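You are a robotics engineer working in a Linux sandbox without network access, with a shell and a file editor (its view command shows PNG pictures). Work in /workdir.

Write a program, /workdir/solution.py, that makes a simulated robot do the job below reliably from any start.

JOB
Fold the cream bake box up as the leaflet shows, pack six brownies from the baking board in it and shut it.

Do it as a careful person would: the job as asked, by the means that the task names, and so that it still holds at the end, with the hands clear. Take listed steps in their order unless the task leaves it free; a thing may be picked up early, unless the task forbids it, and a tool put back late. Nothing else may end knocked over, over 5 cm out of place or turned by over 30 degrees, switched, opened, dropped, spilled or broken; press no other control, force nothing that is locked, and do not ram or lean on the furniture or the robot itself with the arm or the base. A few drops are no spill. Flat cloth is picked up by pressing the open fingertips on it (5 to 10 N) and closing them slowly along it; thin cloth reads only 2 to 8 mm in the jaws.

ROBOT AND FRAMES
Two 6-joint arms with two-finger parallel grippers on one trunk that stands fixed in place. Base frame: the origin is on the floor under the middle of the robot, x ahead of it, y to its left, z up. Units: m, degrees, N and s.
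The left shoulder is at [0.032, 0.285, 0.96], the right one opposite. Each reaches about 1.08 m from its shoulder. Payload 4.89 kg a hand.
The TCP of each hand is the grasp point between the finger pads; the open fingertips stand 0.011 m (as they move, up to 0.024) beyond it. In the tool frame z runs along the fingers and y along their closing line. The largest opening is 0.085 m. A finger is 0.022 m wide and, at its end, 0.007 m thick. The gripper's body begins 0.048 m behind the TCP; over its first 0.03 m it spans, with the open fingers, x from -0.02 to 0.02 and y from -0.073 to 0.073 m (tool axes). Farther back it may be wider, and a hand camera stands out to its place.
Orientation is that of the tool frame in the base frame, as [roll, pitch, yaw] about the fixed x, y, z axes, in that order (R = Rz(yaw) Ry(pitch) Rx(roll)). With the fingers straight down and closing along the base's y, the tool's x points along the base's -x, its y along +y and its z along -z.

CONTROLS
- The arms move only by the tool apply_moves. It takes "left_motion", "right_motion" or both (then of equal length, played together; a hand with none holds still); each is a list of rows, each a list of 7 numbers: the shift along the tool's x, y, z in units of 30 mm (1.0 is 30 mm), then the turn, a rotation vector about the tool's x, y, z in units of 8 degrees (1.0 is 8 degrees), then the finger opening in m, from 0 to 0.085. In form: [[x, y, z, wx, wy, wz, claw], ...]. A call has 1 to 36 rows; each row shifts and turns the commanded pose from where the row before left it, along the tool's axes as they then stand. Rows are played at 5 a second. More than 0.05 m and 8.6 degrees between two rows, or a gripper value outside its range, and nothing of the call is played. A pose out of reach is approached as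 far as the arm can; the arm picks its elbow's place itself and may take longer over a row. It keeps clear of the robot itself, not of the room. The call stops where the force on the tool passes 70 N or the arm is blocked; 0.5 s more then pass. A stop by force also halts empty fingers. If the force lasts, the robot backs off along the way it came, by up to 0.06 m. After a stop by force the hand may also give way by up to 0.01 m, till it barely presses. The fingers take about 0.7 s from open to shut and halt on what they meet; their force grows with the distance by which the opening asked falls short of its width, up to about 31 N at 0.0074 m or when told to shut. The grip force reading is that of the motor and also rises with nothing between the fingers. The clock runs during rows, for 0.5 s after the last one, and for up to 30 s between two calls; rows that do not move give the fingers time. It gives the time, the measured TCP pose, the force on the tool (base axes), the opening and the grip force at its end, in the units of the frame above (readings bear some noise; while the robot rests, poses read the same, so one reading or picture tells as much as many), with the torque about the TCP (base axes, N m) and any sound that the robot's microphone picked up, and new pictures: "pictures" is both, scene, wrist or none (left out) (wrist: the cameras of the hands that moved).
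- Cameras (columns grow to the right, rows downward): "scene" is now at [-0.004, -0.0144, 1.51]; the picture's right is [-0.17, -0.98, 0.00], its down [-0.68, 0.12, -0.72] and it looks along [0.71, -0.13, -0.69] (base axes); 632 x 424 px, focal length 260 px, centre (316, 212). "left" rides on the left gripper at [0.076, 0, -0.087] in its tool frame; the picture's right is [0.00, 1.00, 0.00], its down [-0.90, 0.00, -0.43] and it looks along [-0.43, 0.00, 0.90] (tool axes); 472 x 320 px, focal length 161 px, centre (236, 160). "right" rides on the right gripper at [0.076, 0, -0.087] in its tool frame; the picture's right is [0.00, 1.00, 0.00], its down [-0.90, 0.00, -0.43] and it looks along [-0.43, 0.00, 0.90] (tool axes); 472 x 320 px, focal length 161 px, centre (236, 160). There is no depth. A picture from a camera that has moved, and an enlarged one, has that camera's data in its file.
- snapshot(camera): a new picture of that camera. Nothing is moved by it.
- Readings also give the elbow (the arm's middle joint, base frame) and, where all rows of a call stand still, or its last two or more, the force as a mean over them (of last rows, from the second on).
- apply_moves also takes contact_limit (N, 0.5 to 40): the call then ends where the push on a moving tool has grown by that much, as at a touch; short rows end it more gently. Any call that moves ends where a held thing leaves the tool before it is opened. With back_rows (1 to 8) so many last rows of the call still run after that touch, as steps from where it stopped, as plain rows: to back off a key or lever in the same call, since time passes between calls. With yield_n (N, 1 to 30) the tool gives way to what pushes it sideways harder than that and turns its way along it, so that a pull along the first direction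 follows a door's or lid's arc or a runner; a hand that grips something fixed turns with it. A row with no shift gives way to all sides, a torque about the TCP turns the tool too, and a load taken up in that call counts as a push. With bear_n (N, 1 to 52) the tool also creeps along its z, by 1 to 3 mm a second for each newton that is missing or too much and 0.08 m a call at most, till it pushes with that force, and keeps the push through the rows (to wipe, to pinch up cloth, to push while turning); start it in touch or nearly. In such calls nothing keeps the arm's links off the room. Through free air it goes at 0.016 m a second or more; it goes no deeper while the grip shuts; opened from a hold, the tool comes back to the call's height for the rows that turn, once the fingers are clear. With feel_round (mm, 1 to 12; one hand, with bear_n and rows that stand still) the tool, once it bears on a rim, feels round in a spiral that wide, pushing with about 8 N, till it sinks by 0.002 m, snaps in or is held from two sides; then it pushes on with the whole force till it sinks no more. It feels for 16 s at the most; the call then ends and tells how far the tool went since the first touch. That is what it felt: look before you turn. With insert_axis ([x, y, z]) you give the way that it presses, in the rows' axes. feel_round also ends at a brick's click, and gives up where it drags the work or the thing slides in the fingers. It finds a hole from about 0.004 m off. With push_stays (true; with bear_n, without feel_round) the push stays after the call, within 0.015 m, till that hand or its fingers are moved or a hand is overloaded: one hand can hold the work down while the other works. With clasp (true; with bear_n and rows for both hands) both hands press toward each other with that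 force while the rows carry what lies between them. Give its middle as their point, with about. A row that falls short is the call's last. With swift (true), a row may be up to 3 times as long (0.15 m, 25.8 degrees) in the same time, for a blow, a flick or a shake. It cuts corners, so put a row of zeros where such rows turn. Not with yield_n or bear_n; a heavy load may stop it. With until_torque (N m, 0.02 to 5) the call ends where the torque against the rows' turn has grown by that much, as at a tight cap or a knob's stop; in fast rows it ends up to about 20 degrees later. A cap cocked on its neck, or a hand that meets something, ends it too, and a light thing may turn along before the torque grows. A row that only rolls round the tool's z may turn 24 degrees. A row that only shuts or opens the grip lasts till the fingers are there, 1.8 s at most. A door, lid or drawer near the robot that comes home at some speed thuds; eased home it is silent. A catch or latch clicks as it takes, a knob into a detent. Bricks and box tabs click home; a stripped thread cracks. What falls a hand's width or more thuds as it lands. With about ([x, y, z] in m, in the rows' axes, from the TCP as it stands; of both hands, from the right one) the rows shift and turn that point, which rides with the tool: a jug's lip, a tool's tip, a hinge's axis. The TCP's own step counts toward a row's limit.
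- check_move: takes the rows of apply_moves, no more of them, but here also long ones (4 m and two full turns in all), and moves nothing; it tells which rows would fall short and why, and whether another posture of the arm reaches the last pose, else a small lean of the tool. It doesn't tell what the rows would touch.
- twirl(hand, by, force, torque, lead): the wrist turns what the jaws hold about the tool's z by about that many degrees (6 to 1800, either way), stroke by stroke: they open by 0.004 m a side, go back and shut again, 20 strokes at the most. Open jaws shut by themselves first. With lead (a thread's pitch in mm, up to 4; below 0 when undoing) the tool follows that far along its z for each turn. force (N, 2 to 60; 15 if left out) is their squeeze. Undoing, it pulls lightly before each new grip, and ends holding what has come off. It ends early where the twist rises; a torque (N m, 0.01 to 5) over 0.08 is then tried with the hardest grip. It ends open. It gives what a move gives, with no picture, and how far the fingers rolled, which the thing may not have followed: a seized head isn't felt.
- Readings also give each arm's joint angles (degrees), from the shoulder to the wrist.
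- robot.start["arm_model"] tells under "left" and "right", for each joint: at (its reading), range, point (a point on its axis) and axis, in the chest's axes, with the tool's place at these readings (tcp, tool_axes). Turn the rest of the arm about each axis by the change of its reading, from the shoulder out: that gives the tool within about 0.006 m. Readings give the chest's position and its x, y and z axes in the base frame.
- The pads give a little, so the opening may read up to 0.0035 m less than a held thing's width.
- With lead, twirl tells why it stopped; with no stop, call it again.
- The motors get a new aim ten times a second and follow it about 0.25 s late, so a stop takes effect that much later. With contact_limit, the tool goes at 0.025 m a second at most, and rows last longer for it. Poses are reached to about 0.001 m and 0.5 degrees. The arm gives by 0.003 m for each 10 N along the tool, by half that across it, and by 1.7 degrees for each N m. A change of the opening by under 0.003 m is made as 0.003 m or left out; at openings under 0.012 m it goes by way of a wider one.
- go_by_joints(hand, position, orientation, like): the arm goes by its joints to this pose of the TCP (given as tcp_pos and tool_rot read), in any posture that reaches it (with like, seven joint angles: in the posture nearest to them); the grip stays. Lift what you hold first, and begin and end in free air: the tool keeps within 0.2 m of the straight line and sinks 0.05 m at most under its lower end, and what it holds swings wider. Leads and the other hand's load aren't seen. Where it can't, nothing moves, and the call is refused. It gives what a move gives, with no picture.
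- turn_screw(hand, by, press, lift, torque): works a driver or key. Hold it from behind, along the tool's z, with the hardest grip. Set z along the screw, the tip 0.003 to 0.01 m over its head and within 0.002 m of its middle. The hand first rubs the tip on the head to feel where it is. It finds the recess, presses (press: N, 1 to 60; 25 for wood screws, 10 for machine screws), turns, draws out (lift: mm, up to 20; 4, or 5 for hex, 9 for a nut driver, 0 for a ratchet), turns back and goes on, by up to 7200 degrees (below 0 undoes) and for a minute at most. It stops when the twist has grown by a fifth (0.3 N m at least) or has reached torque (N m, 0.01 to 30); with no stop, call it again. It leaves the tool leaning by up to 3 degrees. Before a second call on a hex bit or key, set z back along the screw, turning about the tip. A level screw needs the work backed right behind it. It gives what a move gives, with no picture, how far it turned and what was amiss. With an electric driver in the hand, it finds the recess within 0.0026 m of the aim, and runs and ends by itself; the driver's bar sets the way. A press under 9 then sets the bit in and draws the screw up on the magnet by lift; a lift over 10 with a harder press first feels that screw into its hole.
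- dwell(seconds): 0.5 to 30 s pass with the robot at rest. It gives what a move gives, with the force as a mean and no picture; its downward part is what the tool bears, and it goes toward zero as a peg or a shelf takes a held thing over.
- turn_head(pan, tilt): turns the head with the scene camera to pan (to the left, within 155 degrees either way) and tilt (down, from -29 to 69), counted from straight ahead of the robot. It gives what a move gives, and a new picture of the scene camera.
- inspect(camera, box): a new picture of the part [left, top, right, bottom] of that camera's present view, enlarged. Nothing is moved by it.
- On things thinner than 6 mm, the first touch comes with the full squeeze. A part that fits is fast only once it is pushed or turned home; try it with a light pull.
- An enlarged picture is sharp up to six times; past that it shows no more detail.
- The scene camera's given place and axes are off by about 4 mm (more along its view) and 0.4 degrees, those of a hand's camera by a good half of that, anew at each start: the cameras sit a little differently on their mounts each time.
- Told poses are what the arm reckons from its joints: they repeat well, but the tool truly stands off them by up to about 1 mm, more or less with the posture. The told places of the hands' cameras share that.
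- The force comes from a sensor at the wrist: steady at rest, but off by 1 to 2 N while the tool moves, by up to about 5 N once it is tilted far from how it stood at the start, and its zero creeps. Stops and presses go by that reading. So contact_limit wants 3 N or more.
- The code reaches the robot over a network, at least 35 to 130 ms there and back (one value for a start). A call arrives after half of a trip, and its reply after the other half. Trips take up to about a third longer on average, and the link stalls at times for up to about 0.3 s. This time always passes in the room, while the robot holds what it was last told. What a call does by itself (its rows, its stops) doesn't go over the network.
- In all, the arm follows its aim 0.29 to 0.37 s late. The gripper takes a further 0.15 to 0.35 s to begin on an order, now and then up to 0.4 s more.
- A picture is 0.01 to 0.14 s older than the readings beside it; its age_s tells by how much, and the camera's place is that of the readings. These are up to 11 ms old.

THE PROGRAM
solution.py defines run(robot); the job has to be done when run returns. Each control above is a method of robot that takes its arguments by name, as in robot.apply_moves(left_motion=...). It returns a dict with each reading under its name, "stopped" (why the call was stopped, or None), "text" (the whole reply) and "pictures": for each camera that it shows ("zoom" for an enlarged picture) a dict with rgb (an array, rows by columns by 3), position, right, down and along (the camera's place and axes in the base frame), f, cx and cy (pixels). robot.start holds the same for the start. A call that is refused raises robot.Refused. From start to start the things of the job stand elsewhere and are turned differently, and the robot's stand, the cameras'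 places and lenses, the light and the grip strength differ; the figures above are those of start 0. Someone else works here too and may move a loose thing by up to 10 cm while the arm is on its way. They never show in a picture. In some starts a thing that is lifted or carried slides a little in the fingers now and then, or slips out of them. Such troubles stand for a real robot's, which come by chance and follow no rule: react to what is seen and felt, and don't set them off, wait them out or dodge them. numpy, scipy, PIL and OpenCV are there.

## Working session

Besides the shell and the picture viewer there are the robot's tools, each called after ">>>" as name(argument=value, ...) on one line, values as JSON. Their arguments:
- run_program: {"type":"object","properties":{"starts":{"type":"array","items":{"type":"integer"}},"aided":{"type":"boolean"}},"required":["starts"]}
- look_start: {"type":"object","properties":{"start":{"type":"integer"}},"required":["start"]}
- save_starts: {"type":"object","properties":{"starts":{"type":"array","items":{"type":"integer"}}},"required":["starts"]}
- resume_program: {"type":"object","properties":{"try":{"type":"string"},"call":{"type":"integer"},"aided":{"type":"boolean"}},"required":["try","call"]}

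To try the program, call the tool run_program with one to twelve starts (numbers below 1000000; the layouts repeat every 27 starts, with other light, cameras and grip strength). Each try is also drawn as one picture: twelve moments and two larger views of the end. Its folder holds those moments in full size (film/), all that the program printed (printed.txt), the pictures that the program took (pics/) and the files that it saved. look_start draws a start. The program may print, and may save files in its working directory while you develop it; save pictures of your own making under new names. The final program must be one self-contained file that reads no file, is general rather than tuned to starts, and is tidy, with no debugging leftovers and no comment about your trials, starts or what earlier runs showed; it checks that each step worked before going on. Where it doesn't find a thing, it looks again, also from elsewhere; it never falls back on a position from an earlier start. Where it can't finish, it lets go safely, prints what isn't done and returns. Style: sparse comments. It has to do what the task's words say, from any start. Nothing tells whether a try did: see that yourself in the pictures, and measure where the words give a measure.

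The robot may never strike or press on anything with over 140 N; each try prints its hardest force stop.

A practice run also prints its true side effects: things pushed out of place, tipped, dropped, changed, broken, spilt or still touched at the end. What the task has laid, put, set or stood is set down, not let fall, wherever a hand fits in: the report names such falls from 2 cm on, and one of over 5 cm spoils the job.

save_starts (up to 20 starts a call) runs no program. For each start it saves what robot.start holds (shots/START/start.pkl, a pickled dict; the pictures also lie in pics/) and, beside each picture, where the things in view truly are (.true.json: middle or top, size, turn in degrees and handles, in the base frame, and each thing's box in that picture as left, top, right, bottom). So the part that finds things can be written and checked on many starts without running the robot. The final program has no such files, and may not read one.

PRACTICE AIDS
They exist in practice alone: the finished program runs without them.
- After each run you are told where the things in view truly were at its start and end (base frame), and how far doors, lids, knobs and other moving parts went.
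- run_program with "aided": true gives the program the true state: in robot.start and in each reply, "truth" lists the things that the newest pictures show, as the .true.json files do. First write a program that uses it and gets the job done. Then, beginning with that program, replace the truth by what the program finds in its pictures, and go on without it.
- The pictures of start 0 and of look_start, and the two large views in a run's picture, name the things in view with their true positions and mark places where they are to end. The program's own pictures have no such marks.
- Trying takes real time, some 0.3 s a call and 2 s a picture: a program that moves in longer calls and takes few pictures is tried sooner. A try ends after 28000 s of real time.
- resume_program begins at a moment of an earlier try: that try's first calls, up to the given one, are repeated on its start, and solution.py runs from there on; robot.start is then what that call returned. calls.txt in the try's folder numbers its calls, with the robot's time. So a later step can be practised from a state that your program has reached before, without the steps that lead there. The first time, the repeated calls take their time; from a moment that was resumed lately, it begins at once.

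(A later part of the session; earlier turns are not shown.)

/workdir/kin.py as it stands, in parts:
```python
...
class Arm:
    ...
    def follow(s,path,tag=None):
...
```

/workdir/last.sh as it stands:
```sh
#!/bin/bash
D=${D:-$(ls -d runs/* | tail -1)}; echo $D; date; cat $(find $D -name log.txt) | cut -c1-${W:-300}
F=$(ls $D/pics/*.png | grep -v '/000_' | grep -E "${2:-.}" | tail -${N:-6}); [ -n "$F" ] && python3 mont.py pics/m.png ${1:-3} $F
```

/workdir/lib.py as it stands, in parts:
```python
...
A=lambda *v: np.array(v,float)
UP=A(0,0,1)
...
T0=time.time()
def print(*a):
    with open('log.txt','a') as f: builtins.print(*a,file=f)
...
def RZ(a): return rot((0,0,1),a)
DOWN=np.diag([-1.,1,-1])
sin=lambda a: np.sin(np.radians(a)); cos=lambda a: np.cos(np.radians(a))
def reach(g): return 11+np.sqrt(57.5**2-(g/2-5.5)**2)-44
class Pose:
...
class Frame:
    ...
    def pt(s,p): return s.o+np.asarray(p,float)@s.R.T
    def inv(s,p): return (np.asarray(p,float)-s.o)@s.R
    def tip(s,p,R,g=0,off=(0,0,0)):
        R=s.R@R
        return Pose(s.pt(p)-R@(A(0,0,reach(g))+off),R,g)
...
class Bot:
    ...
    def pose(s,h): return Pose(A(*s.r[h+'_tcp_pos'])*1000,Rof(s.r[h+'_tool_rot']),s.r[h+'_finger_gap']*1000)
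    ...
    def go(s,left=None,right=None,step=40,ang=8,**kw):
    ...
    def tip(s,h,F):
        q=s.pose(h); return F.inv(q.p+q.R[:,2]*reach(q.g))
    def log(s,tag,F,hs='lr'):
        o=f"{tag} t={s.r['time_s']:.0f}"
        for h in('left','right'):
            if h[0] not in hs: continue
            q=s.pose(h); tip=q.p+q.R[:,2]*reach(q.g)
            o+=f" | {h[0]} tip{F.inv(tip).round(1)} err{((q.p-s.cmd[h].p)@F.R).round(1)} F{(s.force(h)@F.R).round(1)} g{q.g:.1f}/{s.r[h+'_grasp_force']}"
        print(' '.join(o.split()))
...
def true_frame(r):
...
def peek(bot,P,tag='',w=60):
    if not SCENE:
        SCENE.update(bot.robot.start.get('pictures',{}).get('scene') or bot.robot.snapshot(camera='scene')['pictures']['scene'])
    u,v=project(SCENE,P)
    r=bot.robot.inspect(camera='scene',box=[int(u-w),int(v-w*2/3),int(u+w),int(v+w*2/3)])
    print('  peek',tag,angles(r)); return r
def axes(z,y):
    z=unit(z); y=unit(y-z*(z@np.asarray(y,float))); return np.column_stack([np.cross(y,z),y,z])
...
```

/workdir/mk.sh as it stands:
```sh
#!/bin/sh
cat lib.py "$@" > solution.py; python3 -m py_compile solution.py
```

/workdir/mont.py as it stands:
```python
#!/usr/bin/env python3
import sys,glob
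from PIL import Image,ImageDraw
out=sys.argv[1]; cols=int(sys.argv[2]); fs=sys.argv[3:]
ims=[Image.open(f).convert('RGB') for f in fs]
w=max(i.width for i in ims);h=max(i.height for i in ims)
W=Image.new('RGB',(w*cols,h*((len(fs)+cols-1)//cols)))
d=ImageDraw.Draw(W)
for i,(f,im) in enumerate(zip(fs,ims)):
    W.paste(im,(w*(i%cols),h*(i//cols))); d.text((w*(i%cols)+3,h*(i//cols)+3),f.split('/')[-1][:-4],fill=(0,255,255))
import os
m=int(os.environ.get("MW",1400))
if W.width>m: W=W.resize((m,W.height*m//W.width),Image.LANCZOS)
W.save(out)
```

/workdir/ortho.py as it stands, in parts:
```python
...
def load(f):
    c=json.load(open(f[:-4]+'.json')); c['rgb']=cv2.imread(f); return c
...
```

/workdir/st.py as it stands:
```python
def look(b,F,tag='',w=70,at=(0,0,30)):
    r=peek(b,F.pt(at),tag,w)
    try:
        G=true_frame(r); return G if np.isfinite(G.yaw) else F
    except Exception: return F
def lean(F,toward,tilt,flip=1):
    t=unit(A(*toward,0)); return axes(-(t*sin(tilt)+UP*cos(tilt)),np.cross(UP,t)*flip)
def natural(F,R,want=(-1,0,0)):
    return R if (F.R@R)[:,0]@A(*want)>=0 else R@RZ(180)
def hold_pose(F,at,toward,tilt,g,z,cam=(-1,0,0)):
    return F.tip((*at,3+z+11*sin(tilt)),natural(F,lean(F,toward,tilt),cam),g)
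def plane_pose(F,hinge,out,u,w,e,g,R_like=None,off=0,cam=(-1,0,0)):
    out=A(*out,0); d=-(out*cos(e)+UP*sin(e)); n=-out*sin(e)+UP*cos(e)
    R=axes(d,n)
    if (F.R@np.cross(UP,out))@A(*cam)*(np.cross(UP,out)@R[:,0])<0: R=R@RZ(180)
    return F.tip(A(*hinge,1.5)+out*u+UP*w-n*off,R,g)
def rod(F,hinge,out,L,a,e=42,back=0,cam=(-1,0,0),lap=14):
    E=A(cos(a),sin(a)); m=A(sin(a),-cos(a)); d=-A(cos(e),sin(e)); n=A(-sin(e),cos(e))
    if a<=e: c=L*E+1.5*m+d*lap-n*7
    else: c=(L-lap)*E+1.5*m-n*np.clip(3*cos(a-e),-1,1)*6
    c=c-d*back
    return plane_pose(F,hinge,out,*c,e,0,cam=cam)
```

View /workdir/start0/pics/000_scene.png

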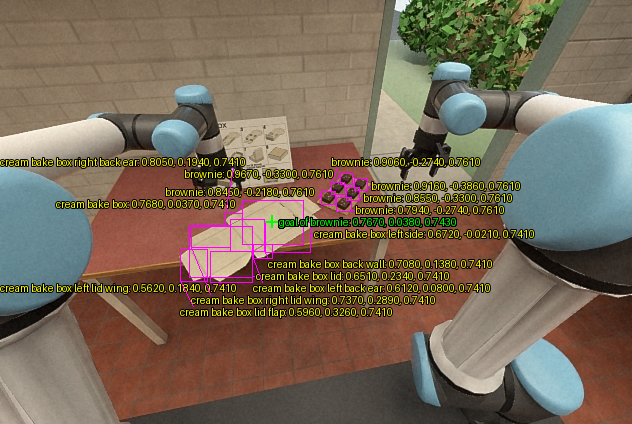

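View /workdir/pics/m.png

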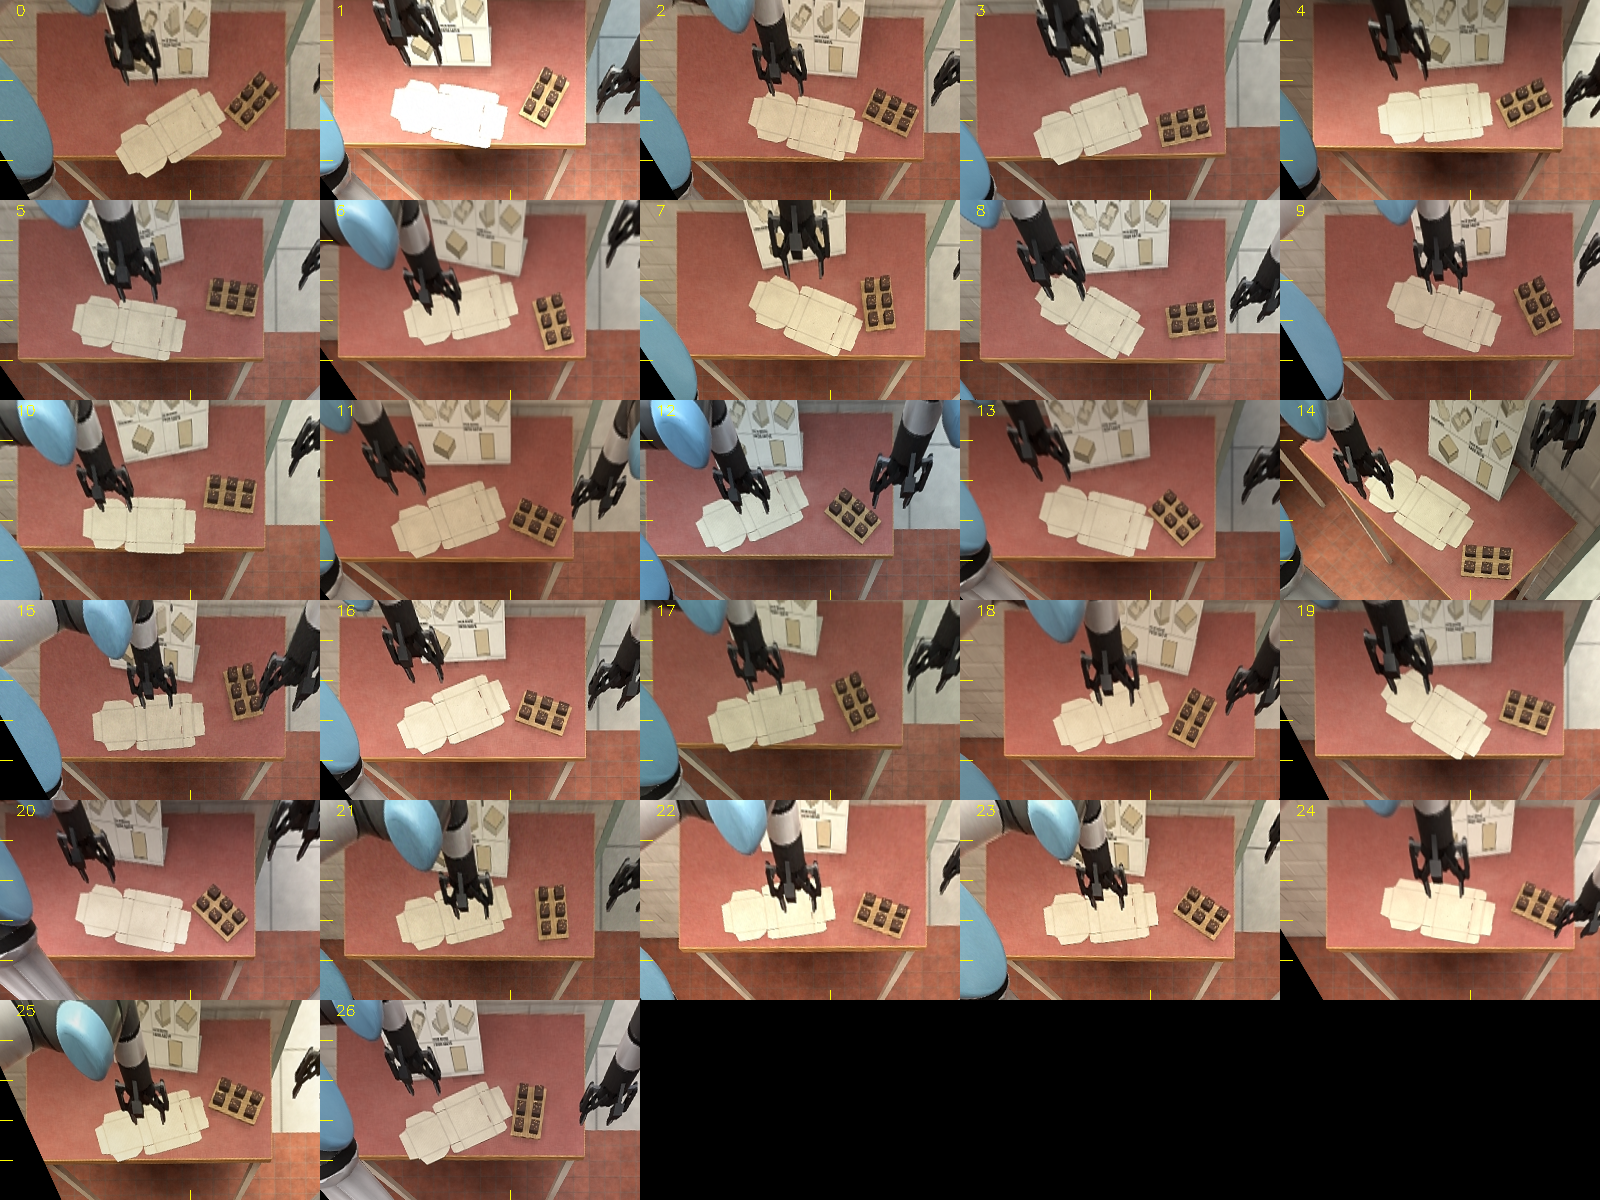

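```bash
cd /workdir && cat runs/012_start2/log.txt; cat runs/012_start2/printed.txt; cat runs/012_start2/calls.txt | head -20; python3 - <<'E'
import json
t=json.load(open('shots/0/pics/000_scene.true.json'))
for x in (t if isinstance(t,list) else t.get('things',t)): print(x)
E
```

```text
press t=4 | l tip[ 0.6 29.3 2.8] err[ 0.5 -0.7 3.5] F[-2.4 0. 7.4] g70.8/1.7
drag t=6 | l tip[ 1.7 29.4 3.1] err[ 1.6 -0.6 3.8] F[ 3.4 -1.7 6.5] g70.8/2.2
  peek  box[0.723, 0.078, 0.742],-15.0,0 llw=0 lbe=0 l=0 bw=-0 lf=0 ls=0 rlw=0 rbe=0
[723.26750258  77.98152917 740.        ] -15.440783714141093
hold t=15 | l tip[-161.4 -40.1 3.3] err[-0.4 -0.2 0. ] F[-0.3 -3.4 0.6] g0.0/22.8 | r tip[ 36.3 -29.8 7.7] err[1.4 0.2 9.9] F[-1.7 1.9 18.8] g70.8/5.7
under t=16 | l tip[-131.1 -39.5 -23.2] err[0.1 0.4 0.3] F[-0.4 -3.5 0.1] g0.0/23.3 | r tip[ 36.3 -29.7 7.6] err[1.4 0.2 9.9] F[-1.9 2.1 18.5] g70.3/6.0
fold 40 t=18 | l tip[-121.3 -40.1 17.7] err[ 0. -0.2 -1.1] F[-1.3 -3.1 -5.4] g0.0/23.3 | r tip[ 36.4 -29.7 7.6] err[1.5 0.2 9.9] F[-1.2 2.1 19. ] g70.3/5.6
  peek  box[0.724, 0.078, 0.742],-15.0,0 ls=45 lfe=0 rs=0 fw=0 rfe=0 wt=-0 iw=-0 bw=0
fold 90 t=20 | l tip[-92.6 -39.8 34.7] err[-0.5 0.1 0.2] F[-3.9 -3.2 -2.6] g0.0/23.2 | r tip[ 36.5 -29.7 7.6] err[1.5 0.2 9.9] F[-1.3 2.2 18.6] g70.3/6.2
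  peek  box[0.724, 0.078, 0.741],-15.0,0 ls=86 lfe=0 rs=0 fw=0 rfe=0 wt=-0 iw=-0 lbe=0
fold 135 t=22 | l tip[-61.4 -40.3 31.4] err[-1. -0.4 1.6] F[-5. -3.3 0.8] g0.0/26.6 | r tip[ 36.5 -29.7 7.6] err[1.5 0.2 9.9] F[-1.3 1.9 18.8] g70.3/6.1
  peek  box[0.724, 0.078, 0.741],-15.0,0 ls=131 lfe=0 rs=0 fw=0 rfe=0 wt=-0 iw=-0 lbe=0
fold 155 t=25 | l tip[-51.1 -40.4 27.3] err[-2. -0.4 4.1] F[-9.6 -3.8 6.3] g0.0/23.0 | r tip[ 37.1 -30.1 7.6] err[2. 0.1 9.6] F[ 0. 1.4 17.6] g71.6/5.3
  peek  box[0.727, 0.077, 0.741],-15.0,0 ls=142 lfe=-16 fw=0 rs=0 rfe=0 wt=-0 iw=-0 lbe=-16
  peek rel box[0.727, 0.077, 0.741],-15.0,0 ls=76 fw=0 lfe=-2 rs=0 rfe=0 wt=-0 iw=-0 bw=0
fold 170 t=31 | l tip[-50. -40.3 22.9] err[-4.3 -0.4 8.8] F[-15.2 -2.1 18.6] g0.0/23.7 | r tip[ 37.7 -30.1 7.6] err[ 2.6 -0.1 9.7] F[ 3.9 2. 15.9] g71.2/6.9
  peek  box[0.728, 0.076, 0.741],-15.0,0 ls=147 lfe=-28 fw=0 rs=0 rfe=0 wt=-0 iw=-0 lbe=-28
  peek rel box[0.728, 0.076, 0.741],-15.0,0 ls=81 fw=0 lfe=-13 rs=0 rfe=0 wt=-0 iw=-0 bw=0
dwell t=36 | l tip[-49.3 -40.1 21.9] err[-3.6 -0.2 7.8] F[-14.9 -2.5 16. ] g0.0/23.5 | r tip[ 38.2 -30.3 7.3] err[ 3. -0.3 9.4] F[ 3.1 2.3 15.7] g71.2/7.0
  peek  box[0.729, 0.076, 0.741],-15.0,0 ls=157 lfe=-65 fw=0 rs=0 wt=-0 rfe=0 lbe=-65 iw=-0
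  peek rel box[0.729, 0.076, 0.741],-15.0,0 ls=94 lfe=-36 fw=0 rs=0 rfe=0 wt=-0 iw=-0 lbe=-36
104.38336944580078
1 2.2 s apply_moves
2 3.8 s apply_moves
3 5.8 s apply_moves
4 8.2 s apply_moves
5 8.3 s inspect
6 12.0 s apply_moves
7 14.6 s apply_moves
8 16.2 s apply_moves
9 18.2 s apply_moves
10 18.3 s inspect
11 20.4 s apply_moves
12 20.5 s inspect
13 22.5 s apply_moves
14 22.6 s inspect
15 24.8 s apply_moves
16 24.9 s inspect
17 27.1 s apply_moves
18 27.2 s inspect
19 30.6 s apply_moves
20 30.8 s inspect
{'name': 'cream bake box', 'centre': [0.768, 0.037, 0.741], 'size': [0.173, 0.183, 0.003], 'yaw': 31.0, 'tilt': 0, 'foot_top_z': [0.74, 0.743], 'box': [242, 200, 303, 244]}
{'name': 'brownie', 'centre': [0.967, -0.33, 0.761], 'size': [0.043, 0.052, 0.023], 'yaw': -132.0, 'tilt': 0, 'foot_top_z': [0.75, 0.773], 'box': [340, 173, 352, 184]}
{'name': 'cream bake box inside', 'top': [0.767, 0.038, 0.743], 'size': [0.146, 0.146], 'yaw': 31.0}
{'name': 'brownie', 'centre': [0.855, -0.33, 0.761], 'size': [0.043, 0.052, 0.023], 'yaw': -134.0, 'tilt': 0, 'foot_top_z': [0.75, 0.773], 'box': [346, 187, 359, 200]}
{'name': 'brownie', 'centre': [0.845, -0.218, 0.761], 'size': [0.043, 0.052, 0.023], 'yaw': -132.0, 'tilt': 0, 'foot_top_z': [0.75, 0.773], 'box': [321, 191, 335, 204]}
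{'name': 'brownie', 'centre': [0.794, -0.274, 0.761], 'size': [0.043, 0.052, 0.023], 'yaw': -137.0, 'tilt': 0, 'foot_top_z': [0.75, 0.773], 'box': [336, 197, 351, 211]}
{'name': 'brownie', 'centre': [0.906, -0.274, 0.761], 'size': [0.043, 0.052, 0.023], 'yaw': -132.0, 'tilt': 0, 'foot_top_z': [0.75, 0.773], 'box': [331, 182, 344, 194]}
{'name': 'brownie', 'centre': [0.916, -0.386, 0.761], 'size': [0.043, 0.052, 0.023], 'yaw': -129.0, 'tilt': 0, 'foot_top_z': [0.75, 0.773], 'box': [354, 178, 367, 190]}
{'name': 'cream bake box back wall', 'centre': [0.708, 0.138, 0.741], 'moves': 'turns', 'axis': [0.86, 0.51, 0.0], 'pivot': [0.721, 0.115, 0.741], 'now': -0.0, 'shut_open': [90.0, 0.0], 'box': [230, 219, 264, 251]}
{'name': 'cream bake box lid', 'centre': [0.651, 0.234, 0.741], 'moves': 'turns', 'axis': [0.86, 0.51, 0.0], 'pivot': [0.695, 0.159, 0.741], 'now': -0.0, 'shut_open': [90.0, 0.0], 'box': [189, 226, 252, 277]}
{'name': 'cream bake box left back ear', 'centre': [0.612, 0.08, 0.741], 'handles': [[0.61, 0.104, 0.741]], 'moves': 'turns', 'axis': [0.86, 0.51, 0.0], 'pivot': [0.626, 0.055, 0.741], 'now': 0.0, 'shut_open': [90.0, 0.0], 'box': [253, 244, 272, 258]}
{'name': 'cream bake box left lid wing', 'centre': [0.562, 0.184, 0.741], 'handles': [[0.543, 0.187, 0.741]], 'moves': 'turns', 'axis': [-0.51, 0.86, 0.0], 'pivot': [0.58, 0.192, 0.741], 'now': 0.0, 'shut_open': [90.0, 0.0], 'box': [210, 251, 252, 282]}
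{'name': 'cream bake box right lid wing', 'centre': [0.737, 0.289, 0.741], 'handles': [[0.744, 0.307, 0.741]], 'moves': 'turns', 'axis': [0.51, -0.86, 0.0], 'pivot': [0.721, 0.276, 0.741], 'now': 0.0, 'shut_open': [90.0, 0.0], 'box': [191, 225, 230, 247]}
{'name': 'cream bake box right back ear', 'centre': [0.805, 0.194, 0.741], 'handles': [[0.79, 0.211, 0.741]], 'moves': 'turns', 'axis': [0.86, 0.51, 0.0], 'pivot': [0.82, 0.17, 0.741], 'now': 0.0, 'shut_open': [90.0, 0.0], 'box': [225, 213, 242, 226]}
{'name': 'cream bake box lid flap', 'centre': [0.596, 0.326, 0.741], 'handles': [[0.589, 0.338, 0.741]], 'moves': 'turns', 'axis': [0.86, 0.51, 0.0], 'pivot': [0.607, 0.308, 0.741], 'now': 0.0, 'shut_open': [90.0, 0.0], 'box': [180, 249, 207, 281]}
{'name': 'cream bake box left side', 'centre': [0.672, -0.021, 0.741], 'moves': 'turns', 'axis': [-0.51, 0.86, 0.0], 'pivot': [0.694, -0.008, 0.741], 'now': 0.0, 'shut_open': [90.0, 0.0], 'box': [265, 222, 310, 252]}
```

```bash
cd /workdir
cat > job.py <<'E'
LEFT,RIGHT='left','right'
OTHER={LEFT:RIGHT,RIGHT:LEFT}
SIDE={LEFT:1,RIGHT:-1}
def span(a,b,step):
    return np.linspace(a,b,int(abs(b-a)/step)+2)[1:]
class Job:
    def __init__(s,robot,T,F=None):
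        s.b=Bot(robot); s.robot=robot; s.T=T; s.F=F or true_frame(robot.start)
    def locate(s,tag='',at=(0,0,30),w=70):
        s.F=look(s.b,s.F,tag,w,at); print('   F',s.T.inv(s.F.o).round(1),round(s.F.yaw-s.T.yaw,1))
    def see(s,tag='',at=(0,0,30),w=50): peek(s.b,s.F.pt(at),tag,w)
    def placed(s,u,v,yaw): return Frame(*s.T.pt((u,v,0))[:2],s.T.yaw+yaw)
    def park_pose(s,h): return s.T.tip((0,SIDE[h]*300,200),DOWN,s.b.cmd[h].g)
    def raised(s,h,z=130):
        c=s.b.cmd[h]; return c+(0,0,max(0,s.T.o[2]+z-c.p[2]))
    def park(s,*hs): s.b.go(**{h:[s.raised(h),s.park_pose(h)] for h in hs})
    def over(s,h,pose,z=130):
        return [s.raised(h,z),pose+(0,0,max(0,s.T.o[2]+z-pose.p[2])),pose]
    def holder(s,h,at,z,tilt=30,g=70,toward=None):
        R=s.T.R@lean(s.T,toward or(0,SIDE[h]),tilt)
        if R[2,0]<0: R=R@RZ(180)
        return Pose(s.F.pt((*at,3+z+11*sin(tilt)))-R[:,2]*reach(g),R,g)
    def hold(s,h,at,**k):
        s.b.go(**{h:s.holder(h,at,-11,**k)},step=10); s.b.hold=h; s.b.log('hold',s.F)
    def unhold(s):
        h,s.b.hold=s.b.hold,None; s.b.go(**{h:s.b.cmd[h]+(0,0,30)},step=15); return h
    def drag(s):
        b=s.b
        for _ in range(4):
            F=s.F; y=1.3*(F.yaw-s.T.yaw)
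            u,v,_z=s.T.inv(F.pt((-120,y,0))); v0=s.T.inv(F.o)[1]
            d=s.T.R@A(-32-u,np.clip(-v0,-0,150) if v0<-15 else 0,0)
            if -50<u<-22 and v0>-25: return y
            H=lambda z: hold_pose(F,(10,30),(-1,0),0,70,z)
            b.go(left=s.over(LEFT,H(25)),right=[s.raised(RIGHT),s.park_pose(RIGHT)]); b.go(left=H(-4),step=8)
            b.go(left=H(-4)+d*1.08,step=12); b.log('drag',F,'l')
            s.F=Frame(*(F.o+d)[:2],F.yaw); s.park(LEFT); s.locate('dragged')
    def crease(s,h,hinge,out,L,top,cam):
        b=s.b; R=lambda a,**k: rod(s.F,hinge,out,L,a,cam=cam,**k)
        b.go(**{h:s.over(h,R(-10,back=40))})
        b.go(**{h:[R(-10)]+[R(a) for a in span(-10,top,9)]},step=14); b.log('creased',s.F); s.see('top')
        b.go(**{h:[R(a) for a in span(top,60,14)]+[R(60,back=25)]})
    def first_side(s,y):
        b=s.b; at=(30,y/2)
        b.go(right=s.over(RIGHT,s.holder(RIGHT,at,20))); s.hold(RIGHT,at)
        s.crease(LEFT,(-86.5,y),(-1,0),51.5,149,s.T.R@A(0,-1,0))
        s.unhold(); s.park(LEFT,RIGHT); s.locate('side 1')
    def wall_grip(s,F,hinge,out,a,g,r=22,cam=(-1,0,0)):
        out=A(*out,0); e=out*cos(a)+UP*sin(a)
        return F.tip(A(*hinge,1.5)+e*r,axes(-e,out)@RZ(180*cam),g)
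    def turn_blank(s):
        b=s.b; F=s.F; u0,v0,_=s.T.inv(F.o); a0=F.yaw-s.T.yaw
        G=lambda F,g,r=22: s.wall_grip(F,(-86.5,10),(-1,0),77,g,r,0)
        flip=int(G(s.placed(0,0,-45),0).R[:,0]@s.T.R[:,0]>0)
        G=lambda F,g,r=22: s.wall_grip(F,(-86.5,10),(-1,0),77,g,r,flip)
        b.go(left=s.over(LEFT,G(F,40,75))+[G(F,40)])
        b.go(left=[G(F,0)]*5); b.log('pinch',F,'l')
        Fs=[s.placed(u0,0,a0)]+[s.placed(u0+(15-u0)*min(1,1.6*t),0,a0+(-90-a0)*t) for t in span(0,1,6/(a0+90))]
        b.go(left=[G(f,0) for f in Fs],step=20); s.F=F=Fs[-1]; b.log('turned',F,'l')
        b.go(left=[G(F,40)]*4+[G(F,40,75)]); s.park(LEFT); s.locate('turned')
    def second_side(s):
        b=s.b; at=(-5,42)
        b.go(left=s.over(LEFT,s.holder(LEFT,at,20,tilt=25))); s.hold(LEFT,at,tilt=25)
        s.crease(RIGHT,(86.5,-50),(1,0),51.5,149,s.T.R@A(-1,0,0)); s.see('side 2')
    def ear(s,h,sx,sy,a=78):
        b=s.b; F=s.F; U=A(sx*cos(a),0,sin(a)); N=A(-sx*sin(a),0,cos(a)); Y=A(0,sy,0)
        R=natural(F,axes(-U,N),s.T.R@A(-1,0,0)); G=56
        P=lambda n,t,up=20,g=G: F.tip(A(sx*86.5,sy*88.1,1.5)+N*n+Y*t+U*up,R,g)
        def at(e,r=33):
            n=r*sin(e)-1.5*cos(e)-11*np.clip((100-e)/20,0,1); t=r*cos(e)+1.5*sin(e)+11
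            return n-G/2,t
        n,t=at(-18)
        b.go(**{h:s.over(h,P(n,t,75),110)+[P(n,t)]})
        for e0,e1 in((-18,45),(45,90),(90,125)):
            b.go(**{h:[P(*at(e)) for e in span(e0,e1,14)]}); b.log(f'ear {e1}',F); s.see()
        b.go(**{h:P(2,-24)},step=10); b.log('V',F); s.see()
        b.go(**{h:[P(2,-24,g=8)]*6}); b.log('squeeze',F); s.see()
        b.go(**{h:[P(2,-24,g=G)]*3+[P(2,-24,75)]}); s.see('rest')
    def ears(s):
        b=s.b
        s.ear(RIGHT,1,-1); s.ear(RIGHT,1,1)
        s.unhold(); s.park(LEFT,RIGHT); s.locate('ears')
E
cat > e8.py <<'E'
def run(robot):
    T0f=Frame(615,0,0)
    v=max(T0f.inv(A(*t['centre'])*1000)[1] for t in robot.start['truth'] if t['name']=='brownie')+65+240
    print('v',v)
    j=Job(robot,Frame(615,max(v,60),0))
    y=j.drag(); j.first_side(y); j.turn_blank(); j.second_side(); j.ears()
    print(time.time()-T0)
E
sh mk.sh st.py job.py e8.py
```

```text
(no output)
```

>>> run_program(starts=[2], aided=true)

```text
start 2: the program ran to its end; ended at 96 s after 56 calls; force stops 1, the hardest at 70 N; side effects: none; picture: runs/013_start2/film.png
truly, at the start (base frame, m): cream bake box middle [0.767, 0.048, 0.741], turned -14.0 degrees; brownie middle [0.909, -0.24, 0.761], turned 155.0 degrees; cream bake box inside top [0.768, 0.05, 0.743], turned -14.0 degrees; brownie middle [0.874, -0.315, 0.761], turned 155.0 degrees; brownie middle [0.77, -0.359, 0.761], turned 158.0 degrees; brownie middle [0.839, -0.39, 0.761], turned 155.0 degrees; brownie middle [0.805, -0.283, 0.761], turned 153.0 degrees; brownie middle [0.839, -0.208, 0.761], turned 151.0 degrees; cream bake box left side middle [0.659, 0.075, 0.741], turned to 0.0 degrees (shut 90.0, open 0.0); cream bake box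 left back ear middle [0.687, 0.189, 0.741], turned to 0.0 degrees (shut 90.0, open 0.0); cream bake box back wall middle [0.796, 0.162, 0.741], turned to -0.0 degrees (shut 90.0, open 0.0); cream bake box left front ear middle [0.63, -0.039, 0.741], turned to -0.0 degrees (shut 90.0, open 0.0); cream bake box left lid wing middle [0.725, 0.299, 0.741], turned to 0.0 degrees (shut 90.0, open 0.0); cream bake box lid middle [0.823, 0.271, 0.741], turned to 0.0 degrees (shut 90.0, open 0.0); cream bake box front wall middle [0.739, -0.065, 0.741], turned to -0.0 degrees (shut 90.0, open 0.0); cream bake box wall top middle [0.732, -0.093, 0.741], turned to -0.0 degrees (shut 90.0, open 0.0)
truly, at the end (base frame, m): cream bake box middle [0.61, 0.117, 0.741], turned -93.0 degrees; brownie middle [0.909, -0.24, 0.761], turned 155.0 degrees; cream bake box inside top [0.611, 0.117, 0.743], turned -93.0 degrees; brownie middle [0.874, -0.315, 0.761], turned 155.0 degrees; brownie middle [0.77, -0.359, 0.761], turned 158.0 degrees; brownie middle [0.839, -0.39, 0.761], turned 155.0 degrees; brownie middle [0.805, -0.283, 0.761], turned 153.0 degrees; brownie middle [0.839, -0.208, 0.761], turned 151.0 degrees; cream bake box left side middle [0.614, 0.212, 0.766], turned to 70.2 degrees (shut 90.0, open 0.0); cream bake box right side middle [0.605, 0.017, 0.763], turned to 58.7 degrees (shut 90.0, open 0.0); cream bake box left front ear middle [0.497, 0.218, 0.765], turned to -0.8 degrees (shut 90.0, open 0.0); cream bake box left back ear middle [0.731, 0.206, 0.765], turned to -0.8 degrees (shut 90.0, open 0.0); cream bake box right back ear middle [0.721, 0.012, 0.764], turned to 1.3 degrees (shut 90.0, open 0.0); cream bake box right front ear middle [0.519, 0.046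, 0.779], turned to 91.9 degrees (shut 90.0, open 0.0); baking board middle [0.839, -0.299, 0.745], turned 155.0 degrees; cream bake box right lid wing middle [0.837, 0.003, 0.742], turned to 0.1 degrees (shut 90.0, open 0.0)
truly, parts that move: cream bake box left side turns from 90 (shut) to 0 (open) degrees: 0 at the start, 0 to 138 on the way, 70.2 at the end; cream bake box left back ear turns from 90 (shut) to 0 (open) degrees: 0 at the start, -6 to 0 on the way, -0.8 at the end; cream bake box back wall turns from 90 (shut) to 0 (open) degrees: -0 at the start, -0.1 to 0.1 on the way, -0 at the end; cream bake box left front ear turns from 90 (shut) to 0 (open) degrees: -0 at the start, -6 to -0 on the way, -0.8 at the end; cream bake box left lid wing turns from 90 (shut) to 0 (open) degrees: 0 at the start, 0 to 0 on the way, 0 at the end; cream bake box lid turns from 90 (shut) to 0 (open) degrees: 0 at the start, 0 to 0 on the way, 0 at the end; cream bake box front wall turns from 90 (shut) to 0 (open) degrees: -0 at the start, -0.3 to -0 on the way, -0.3 at the end; cream bake box wall top turns from 90 (shut) to 0 (open) degrees: -0 at the start, -0 to -0 on the way, 0 at the end
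```

```bash
cd /workdir && N=20 bash last.sh 5
```

```text
runs/013_start2
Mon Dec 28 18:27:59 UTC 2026
v 97.0
drag t=7 | l tip[-67.6 63.2 2.8] err[ 1.5 -1.4 3.5] F[ 1.5 -1.4 7.6] g70.8/1.7
  peek dragged box[0.708, 0.088, 0.742],-16.0,0 llw=0 iw=0 wt=0 lbe=0 l=-0 fw=0 lf=0 lfe=0
   F [92.9 -9.5  0. ] -15.7
hold t=16 | l tip[-173.3 272.2 199.9] err[-0.2 -0.7 -0.2] F[ 0.6 0.3 -0.1] g70.3/0.1 | r tip[31.2 -9.9 7.3] err[1.2 0.5 9.2] F[-2.2 0.9 19.4] g72.0/6.7
creased t=25 | l tip[-54.4 -20.8 29.3] err[-2.8 -0.4 3.3] F[-8.9 -3.8 3.5] g0.0/25.8 | r tip[ 32.4 -10.1 7.4] err[2.2 0.3 9.4] F[ 0.3 1.3 17.7] g71.6/6.3
  peek top box[0.711, 0.087, 0.741],-16.0,0 ls=138 rs=0 lfe=-6 fw=0 rfe=0 wt=0 lbe=-6 bw=0
   ! stopped in row 2 (right hand): the held thing left the tool; the commanded pose is now the measured one
  peek side 1 box[0.71, 0.087, 0.742],-16.0,0 llw=0 iw=0 lbe=-1 wt=0 lfe=-1 fw=0 l=0 lf=0
   F [ 95. -10.   0.] -15.9
pinch t=38 | l tip[-91.2 9.3 22.5] err[ 0.2 -0.7 -0.4] F[-0.4 -0.5 0.2] g2.9/30.7
turned t=42 | l tip[-91.1 10.1 22.7] err[ 0.2 0.1 -0.2] F[-0. -0.5 -0.8] g2.9/30.8
  peek turned box[0.63, 0.097, 0.742],-90.0,0 ls=71 rs=0 lfe=-1 rfe=0 lbe=-1 rbe=0 rlw=0
   F [15.  -0.3  0. ] -90.0
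hold t=53 | l tip[-5.1 42. 6.8] err[0.2 0.1 9.7] F[ 1.1 -2.9 22.1] g71.6/8.0 | r tip[300.1 -15.4 199.9] err[ 0.4 -0.5 -0.2] F[-0.4 -0.1 -0.2] g70.1/0.0
creased t=60 | l tip[-6.2 42.7 6.8] err[-0.8 0.7 9.6] F[-0.9 -2.3 21.5] g72.0/8.9 | r tip[ 56. -49. 28.7] err[4.3 0.9 2.8] F[ 7.9 -0.3 4.5] g0.0/26.6
  peek top box[0.631, 0.098, 0.741],-90.0,0 rs=139 rfe=-8 bw=0 ls=71 fw=-0 rbe=-8 lbe=-1 wt=0
  peek side 2 box[0.631, 0.098, 0.741],-90.0,0 bw=0 rs=71 ls=71 rfe=-1 lbe=-1 rbe=-1 fw=-0 lfe=-1
ear 45 t=68 | l tip[-6. 42.8 6.8] err[-0.7 0.8 9.6] F[-0.3 -2.1 21.8] g72.0/9.2 | r tip[ 107. -123.7 17.5] err[-0.1 -0.2 -0.2] F[ 0.7 -0.6 -0.5] g56.4/0.1
  peek  box[0.631, 0.098, 0.741],-90.0,0 rfe=41 bw=0 ls=71 rs=78 lbe=-1 fw=-0 wt=0 iw=0
ear 90 t=70 | l tip[-6. 42.8 6.8] err[-0.7 0.8 9.6] F[-0.6 -2.3 21.5] g72.0/9.0 | r tip[ 91.5 -100.9 21.1] err[ 0.4 -0.3 0.1] F[-0.3 -0.9 -0.4] g56.4/0.0
  peek  box[0.631, 0.098, 0.741],-90.0,0 rfe=88 bw=0 ls=71 rs=77 fw=-0 lbe=-1 wt=0 iw=0
ear 125 t=71 | l tip[-6. 42.8 6.8] err[-0.7 0.8 9.6] F[-0. -2.2 21.7] g72.0/8.8 | r tip[ 90.9 -81.8 21.8] err[ 0.2 -0.4 0.6] F[-1.3 -1.3 0.5] g56.9/0.0
  peek  box[0.631, 0.098, 0.741],-90.0,0 rfe=122 bw=0 rs=74 ls=71 fw=-0 lbe=-1 wt=0 rbe=-1
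V t=72 | l tip[-5.9 42.8 6.8] err[-0.6 0.8 9.6] F[-0.1 -2.1 21.1] g72.0/9.2 | r tip[ 89.5 -64.1 21.9] err[ 0.7 -0. 0.2] F[-1.1 -1.4 0.2] g56.9/0.1
  peek  box[0.631, 0.097, 0.741],-90.0,0 rfe=139 rs=70 bw=0 ls=71 lbe=-1 fw=-0 wt=0 rbe=-1
squeeze t=75 | l tip[-5.9 42.9 6.8] err[-0.6 0.9 9.6] F[ 0.2 -1.9 21.7] g72.0/8.8 | r tip[ 89.5 -63.7 21.8] err[0.9 0.3 0.3] F[-2.6 -0.5 0.4] g8.9/2.0
  peek  box[0.631, 0.097, 0.741],-90.0,0 rfe=172 rs=75 bw=0 ls=71 lbe=-1 fw=-0 rbe=-1 wt=0
  peek rest box[0.631, 0.097, 0.741],-90.0,0 rfe=93 bw=0 ls=71 rs=65 lbe=-1 rbe=-1 fw=-0 wt=0
   ! stops so far: 1, the hardest at 70 N | stopped in row 10 (right hand): the force on the tool passed its limit at 70 N (the readings are from after the stop); the commanded pose is now the measured one
   ! stops so far: 1, the hardest at 70 N
ear 45 t=82 | l tip[-6.1 42.6 7.4] err[-1.1 0.6 10.9] F[-0.5 -0.9 2.3] g69.6/1.4 | r tip[108.2 125. 18.8] err[1. 1.5 0.2] F[1.8 2.6 3.2] g60.4/0.9
  peek  box[0.623, 0.104, 0.741],-84.0,0 rbe=-2 bw=0 ls=70 rs=56 lbe=-1 rlw=0 rfe=92 fw=-0
   ! stops so far: 1, the hardest at 70 N
ear 90 t=84 | l tip[-6. 42.6 7.4] err[-1. 0.6 10.9] F[-0.2 -1. 1.8] g69.6/1.4 | r tip[ 92.1 102.3 22.5] err[0.7 1.7 0.5] F[0.6 2.4 2.7] g60.7/0.3
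  peek  box[0.623, 0.104, 0.741],-84.0,0 rbe=-0 bw=0 rs=65 ls=70 lbe=-1 rlw=0 rfe=92 fw=-0
   ! stops so far: 1, the hardest at 70 N
ear 125 t=85 | l tip[-5.7 42.3 7.4] err[-0.7 0.3 10.9] F[ 0.6 -1.9 2.3] g69.6/0.8 | r tip[91.5 82.6 21.8] err[ 0.5 1.2 -0.2] F[0.3 3.9 2.8] g60.4/0.0
  peek  box[0.613, 0.113, 0.741],-90.0,0 rbe=-0 bw=-0 rs=64 lbe=-1 ls=70 rlw=0 rfe=92 l=-0
   ! stops so far: 1, the hardest at 70 N
V t=87 | l tip[-5.7 42.4 7.3] err[-0.7 0.4 10.8] F[ 0.4 -1.1 1.8] g69.6/1.4 | r tip[89.3 64.2 20.9] err[ 0.4 0.1 -1. ] F[-1. 0.3 -0.3] g58.0/0.4
  peek  box[0.61, 0.118, 0.741],-93.0,0 rbe=0 bw=-0 rs=63 lbe=-1 ls=70 rlw=0 rfe=92 l=0
   ! stops so far: 1, the hardest at 70 N
squeeze t=89 | l tip[-5.3 42.5 7.3] err[-0.3 0.5 10.9] F[ 1.5 -0.4 2.3] g69.1/0.3 | r tip[87.3 65.2 22. ] err[-1.2 1.1 0.5] F[-4.7 -0.5 3.2] g10.3/9.0
  peek  box[0.61, 0.117, 0.741],-93.0,0 rbe=2 bw=0 rs=60 lbe=-1 ls=70 rlw=0 rfe=92 l=-0
   ! stops so far: 1, the hardest at 70 N
  peek rest box[0.61, 0.117, 0.741],-93.0,0 bw=-0 rbe=1 lbe=-1 rs=59 ls=70 rfe=92 l=0 rlw=0
   ! stops so far: 1, the hardest at 70 N
   ! stops so far: 1, the hardest at 70 N
  peek ears box[0.61, 0.117, 0.741],-93.0,0 ls=70 rs=59 lfe=-1 lbe=-1 rbe=1 rfe=92 rlw=0
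   F [-5.3 19.7  0. ] -93.0
164.42537808418274
```

```bash
cd /workdir
python3 - <<'E'
s=open('job.py').read()
i=s.index('    def ear(s')
s=s[:i]+'''    def ear(s,h,sx,sy,a=74):
        b=s.b; F=s.F; U=A(sx*cos(a),0,sin(a)); N=A(-sx*sin(a),0,cos(a)); Y=A(0,sy,0)
        R=natural(F,axes(-U,N),s.T.R@A(-1,0,0)); G=50
        P=lambda n,t,up=20,g=G: F.tip(A(sx*86.5,sy*88.1,1.5)+N*n+Y*t+U*up,R,g)
        def at(e,r=33):
            n=r*sin(e)-1.5*cos(e)-11*np.clip((100-e)/20,0,1); t=r*cos(e)+1.5*sin(e)+11
            return n-G/2,t
        b.go(**{h:s.over(h,P(-60,42,70),100)})
        b.go(**{h:[P(-60,42)]+[P(*at(e)) for e in span(-15,125,14)]+[P(2,-24)]},step=14); b.log('V',F)
        b.go(**{h:[P(2,-24,g=10)]*5}); b.log('squeeze',F); s.see()
        b.go(**{h:[P(2,-24,65,g=13)]},step=14); s.see('rest')
    def ears(s):
        b=s.b
        s.ear(RIGHT,1,-1); s.ear(RIGHT,1,1)
        s.unhold(); at=(45,42)
        b.go(left=[s.raised(LEFT),s.park_pose(LEFT)],right=s.raised(RIGHT))
        b.go(right=s.over(RIGHT,s.holder(RIGHT,(5,42),20,tilt=25))); s.hold(RIGHT,(5,42),tilt=25)
        s.ear(LEFT,-1,1); s.ear(LEFT,-1,-1)
        s.unhold(); s.park(LEFT,RIGHT); s.locate('ears')
    def roll_pose(s,fw,curl,e,g=None,l=24,back=0,flip=0):
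        D=lambda a: A(-cos(a),sin(a))
        d=A(cos(e),-sin(e)); n=A(sin(e),cos(e)); a=fw+curl
        c=A(-91.5,1.5)+51*D(fw)+7*D(fw+0.53*curl)+1.5*D(a-90)
        if a<e: c=c+48.5*D(a)+d*(48.5-l)*0.75-n*9
        else: c=c+l*D(a)-n*7*np.clip((e+100-a)/20,0,1)
        if g is None: g=(c[0]+93)/sin(e)
        c=c-n*g/2-d*back
        return s.F.tip((0,*c),axes(A(0,*d),A(0,*n))@RZ(180*flip),g)
    def front(s,h):
        b=s.b; k=OTHER[h]; at=(-SIDE[k]*45,45); flip=int(h==LEFT)
        b.go(**{k:s.over(k,s.holder(k,at,20,tilt=25,g=60))}); s.hold(k,at,tilt=25,g=60)
        P=lambda *a,**k: s.roll_pose(*a,flip=flip,**k)
        b.go(**{h:s.over(h,P(-6,0,45,48,back=45))}); b.log('ready',s.F)
        b.go(**{h:P(-6,0,45,48)},step=14)
        for path in([(a,.7*a,45,48) for a in(0,6,12,18,24)],[(a,.7*a,45,48) for a in(30,37,44,51)],[(58,42,45,48),(65,48,45,48)],[(72,55,45,48),(80,62,46,48)],
                    [(90,68,48,46),(90,80,52),(90,92,56)],[(90,105,62),(90,120,68)],[(90,135,75),(90,150,82)],[(90,165,88),(90,175,90)],[(90,180,90,6)]*4):
            b.go(**{h:[P(*p) for p in path]},step=8,ang=4); b.log(f'roll {path[-1]}',s.F); s.see(at=(0,-90,30))
        b.go(**{h:[P(90,180,90,30)]*4+[P(90,180,90,30,back=50)]}); s.see('rel',at=(0,-90,30))
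        s.unhold(); s.park(LEFT,RIGHT); s.locate('front')
'''
open('job.py','w').write(s)
E
cat > t2.py <<'E'
from kin import *
exec(open('st.py').read()); exec(open('job.py').read())
j=Job.__new__(Job)
for yc,edge,ty in((60,610,0),(260,610,0),(260,680,0),(310,740,-42)):
  j.T=Frame(edge,yc,ty); j.F=j.placed(15,0,-90)
  for h in(LEFT,RIGHT):
    for flip in(0,1):
        a=Arm(h); P=lambda *a,**k: j.roll_pose(*a,flip=flip,**k)
        a.follow([j.T.tip((0,SIDE[h]*300,200),DOWN,0),P(-6,0,45,48,back=45)+(0,0,100)])
        a.follow([P(-6,0,45,48,back=45),P(-6,0,45,48),P(44,30,45,48),P(90,68,48,46),P(90,180,90,6)],f'{yc} {edge} {h} {flip} x={P(0,0,45,48).R[:,0].round(1)}')
print(a.rng)
E
python3 t2.py; grep -n "" runs/013_start2/calls.txt | sed -n 18,34p
```

```text
60 610 left 0 x=[-0.  1.  0.] err 0.0 end [ 24.  31. 106. 138.  90. -66.] min [ 24.  29. 106. 138.  90. -66.] max [ 49.  54. 140. 223. 122. -51.] step 11
60 610 left 1 x=[ 0. -1.  0.] err 0.0 end [ 24.  31. 106. 138.  90. 114.] min [ 24.  29. 106. 138.  90. 114.] max [ 49.  54. 140. 223. 122. 129.] step 11
60 610 right 0 x=[-0.  1.  0.] err 0.0 end [ 34.  39.  92. 131.  90. 124.] min [ 34.  37.  92. 131.  90. 124.] max [ 58.  53. 123. 200. 127. 139.] step 9
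60 610 right 1 x=[ 0. -1.  0.] err 0.0 end [ 34.  39.  92. 131.  90. -56.] min [ 34.  37.  92. 131.  90. -56.] max [ 58.  53. 122. 200. 127. -41.] step 9
260 610 left 0 x=[-0.  1.  0.] err 41.1 end [  3.  22. 122. 145.  90. -87.] min [  3.  21. 122. 145.  90. -87.] max [ 10.  75. 163. 273.  97. -83.] step 14
260 610 left 1 x=[ 0. -1.  0.] err 41.1 end [  3.  22. 123. 145.  90.  93.] min [  3.  21. 123. 145.  90.  93.] max [ 10.  75. 163. 273.  97.  97.] step 14
260 610 right 0 x=[-0.  1.  0.] err 0.0 end [ 46.  58.  55. 113.  90. 136.] min [ 46.  50.  55. 113.  90. 136.] max [ 67.  62.  88. 168. 131. 149.] step 8
260 610 right 1 x=[ 0. -1.  0.] err 0.0 end [ 46.  58.  55. 113.  90. -44.] min [ 46.  50.  55. 113.  90. -44.] max [ 67.  62.  88. 168. 131. -31.] step 8
260 680 left 0 x=[-0.  1.  0.] err 0.2 end [  3.  28. 111. 140.  90. -87.] min [  3.  26. 111. 140.  90. -87.] max [  7.  64. 157. 258.  95. -85.] step 13
260 680 left 1 x=[ 0. -1.  0.] err 0.2 end [  3.  28. 111. 140.  90.  93.] min [  3.  26. 111. 140.  90.  93.] max [  7.  64. 157. 258.  95.  95.] step 13
260 680 right 0 x=[-0.  1.  0.] err 0.0 end [ 42.  65.  40. 105.  90. 132.] min [ 42.  53.  40. 105.  90. 132.] max [ 62.  65.  84. 169. 129. 143.] step 9
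260 680 right 1 x=[ 0. -1.  0.] err 0.0 end [ 42.  65.  40. 105.  90. -48.] min [ 42.  53.  40. 105.  90. -48.] max [ 62.  65.  84. 169. 129. -37.] step 9
310 740 left 0 x=[0.7 0.7 0. ] err 0.0 end [  -7.   34.  101.  135.   90. -139.] min [ -43.   25.  101.  135.   45. -173.] max [  -7.   46.  139.  190.   90. -139.] step 8
310 740 left 1 x=[-0.7 -0.7  0. ] err 0.0 end [ -7.  34. 101. 135.  90.  41.] min [-43.  25. 101. 135.  45.   7.] max [ -7.  46. 139. 190.  90.  41.] step 8
310 740 right 0 x=[0.7 0.7 0. ] err 867.5 end [ 44.  44. 125. -66.  94. 175.] min [ 44.  44.  92. -66.  94. 175.] max [ 67.  84. 125. -66. 170. 175.] step 13
310 740 right 1 x=[-0.7 -0.7  0. ] err 989.9 end [ 43.  44. 125. -66.  91.  -2.] min [ 43.  44.   2. -66.  91.  -2.] max [ 64. 112. 125. -66. 149.  48.] step 98
[[-170.  170.]
 [ -95.  112.]
 [   2.  164.]
 [ -66.  273.]
 [-170.  170.]
 [-175.  175.]]
18:18 43.9 s apply_moves
19:19 46.1 s apply_moves
20:20 46.2 s inspect
21:21 50.2 s apply_moves
22:22 52.6 s apply_moves
23:23 55.5 s apply_moves
24:24 60.5 s apply_moves
25:25 60.6 s inspect
26:26 63.0 s apply_moves
27:27 63.1 s inspect
28:28 66.0 s apply_moves
29:29 67.8 s apply_moves
30:30 67.9 s inspect
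31:31 69.6 s apply_moves
32:32 69.8 s inspect
33:33 71.2 s apply_moves
34:34 71.3 s inspect
```

```bash
cd /workdir && sed -i 's/flip=int(h==LEFT)/flip=1/' job.py && cat > e9.py <<'E'
def run(robot):
    j=Job(robot,Frame(615,97,0))
    j.second_side(); j.ears(); j.front(RIGHT)
    print(time.time()-T0)
E
sh mk.sh st.py job.py e9.py
```

```text
(no output)
```

>>> resume_program(try="013_start2", call=20, aided=true)

```text
start 2: the program ran to its end; ended at 159 s after 66 calls; force stops 0; side effects: none; picture: runs/014_start2/film.png
truly, at the start (base frame, m): cream bake box middle [0.767, 0.048, 0.741], turned -14.0 degrees; brownie middle [0.909, -0.24, 0.761], turned 155.0 degrees; cream bake box inside top [0.768, 0.05, 0.743], turned -14.0 degrees; brownie middle [0.874, -0.315, 0.761], turned 155.0 degrees; brownie middle [0.77, -0.359, 0.761], turned 158.0 degrees; brownie middle [0.839, -0.39, 0.761], turned 155.0 degrees; brownie middle [0.805, -0.283, 0.761], turned 153.0 degrees; brownie middle [0.839, -0.208, 0.761], turned 151.0 degrees; cream bake box left side middle [0.659, 0.075, 0.741], turned to 0.0 degrees (shut 90.0, open 0.0); cream bake box left back ear middle [0.687, 0.189, 0.741], turned to 0.0 degrees (shut 90.0, open 0.0); cream bake box back wall middle [0.796, 0.162, 0.741], turned to -0.0 degrees (shut 90.0, open 0.0); cream bake box left front ear middle [0.63, -0.039, 0.741], turned to -0.0 degrees (shut 90.0, open 0.0); cream bake box left lid wing middle [0.725, 0.299, 0.741], turned to 0.0 degrees (shut 90.0, open 0.0); cream bake box lid middle [0.823, 0.271, 0.741], turned to 0.0 degrees (shut 90.0, open 0.0); cream bake box front wall middle [0.739, -0.065, 0.741], turned to -0.0 degrees (shut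 90.0, open 0.0); cream bake box wall top middle [0.732, -0.093, 0.741], turned to -0.0 degrees (shut 90.0, open 0.0)
truly, at the end (base frame, m): cream bake box middle [0.621, 0.133, 0.741], turned -92.0 degrees; brownie middle [0.909, -0.24, 0.761], turned 155.0 degrees; cream bake box inside top [0.623, 0.132, 0.743], turned -92.0 degrees; brownie middle [0.874, -0.315, 0.761], turned 155.0 degrees; brownie middle [0.77, -0.359, 0.761], turned 158.0 degrees; brownie middle [0.839, -0.39, 0.761], turned 155.0 degrees; brownie middle [0.805, -0.283, 0.761], turned 153.0 degrees; brownie middle [0.839, -0.208, 0.761], turned 151.0 degrees; cream bake box left side middle [0.625, 0.227, 0.766], turned to 71.0 degrees (shut 90.0, open 0.0); cream bake box left front ear middle [0.536, 0.203, 0.775], turned to 90.7 degrees (shut 90.0, open 0.0); cream bake box left back ear middle [0.71, 0.197, 0.775], turned to 94.2 degrees (shut 90.0, open 0.0); cream bake box right side middle [0.617, 0.038, 0.766], turned to 70.6 degrees (shut 90.0, open 0.0); cream bake box right front ear middle [0.526, 0.069, 0.775], turned to 81.3 degrees (shut 90.0, open 0.0); cream bake box right back ear middle [0.706, 0.061, 0.775], turned to 91.1 degrees (shut 90.0, open 0.0); cream bake box front wall middle [0.504, 0.138, 0.741], turned to -0.6 degrees (shut 90.0, open 0.0); baking board middle [0.839, -0.299, 0.745], turned 155.0 degrees
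truly, parts that move: cream bake box left side turns from 90 (shut) to 0 (open) degrees: 0 at the start, 0 to 138 on the way, 71 at the end; cream bake box left back ear turns from 90 (shut) to 0 (open) degrees: 0 at the start, -6 to 171.5 on the way, 94.2 at the end; cream bake box back wall turns from 90 (shut) to 0 (open) degrees: -0 at the start, -0.1 to 0.1 on the way, 0.1 at the end; cream bake box left front ear turns from 90 (shut) to 0 (open) degrees: -0 at the start, -6 to 168.1 on the way, 90.7 at the end; cream bake box left lid wing turns from 90 (shut) to 0 (open) degrees: 0 at the start, 0 to 0 on the way, 0 at the end; cream bake box lid turns from 90 (shut) to 0 (open) degrees: 0 at the start, 0 to 0 on the way, -0 at the end; cream bake box front wall turns from 90 (shut) to 0 (open) degrees: -0 at the start, -3.6 to -0 on the way, -0.6 at the end; cream bake box wall top turns from 90 (shut) to 0 (open) degrees: -0 at the start, -1.3 to 0.7 on the way, 0.7 at the end
```

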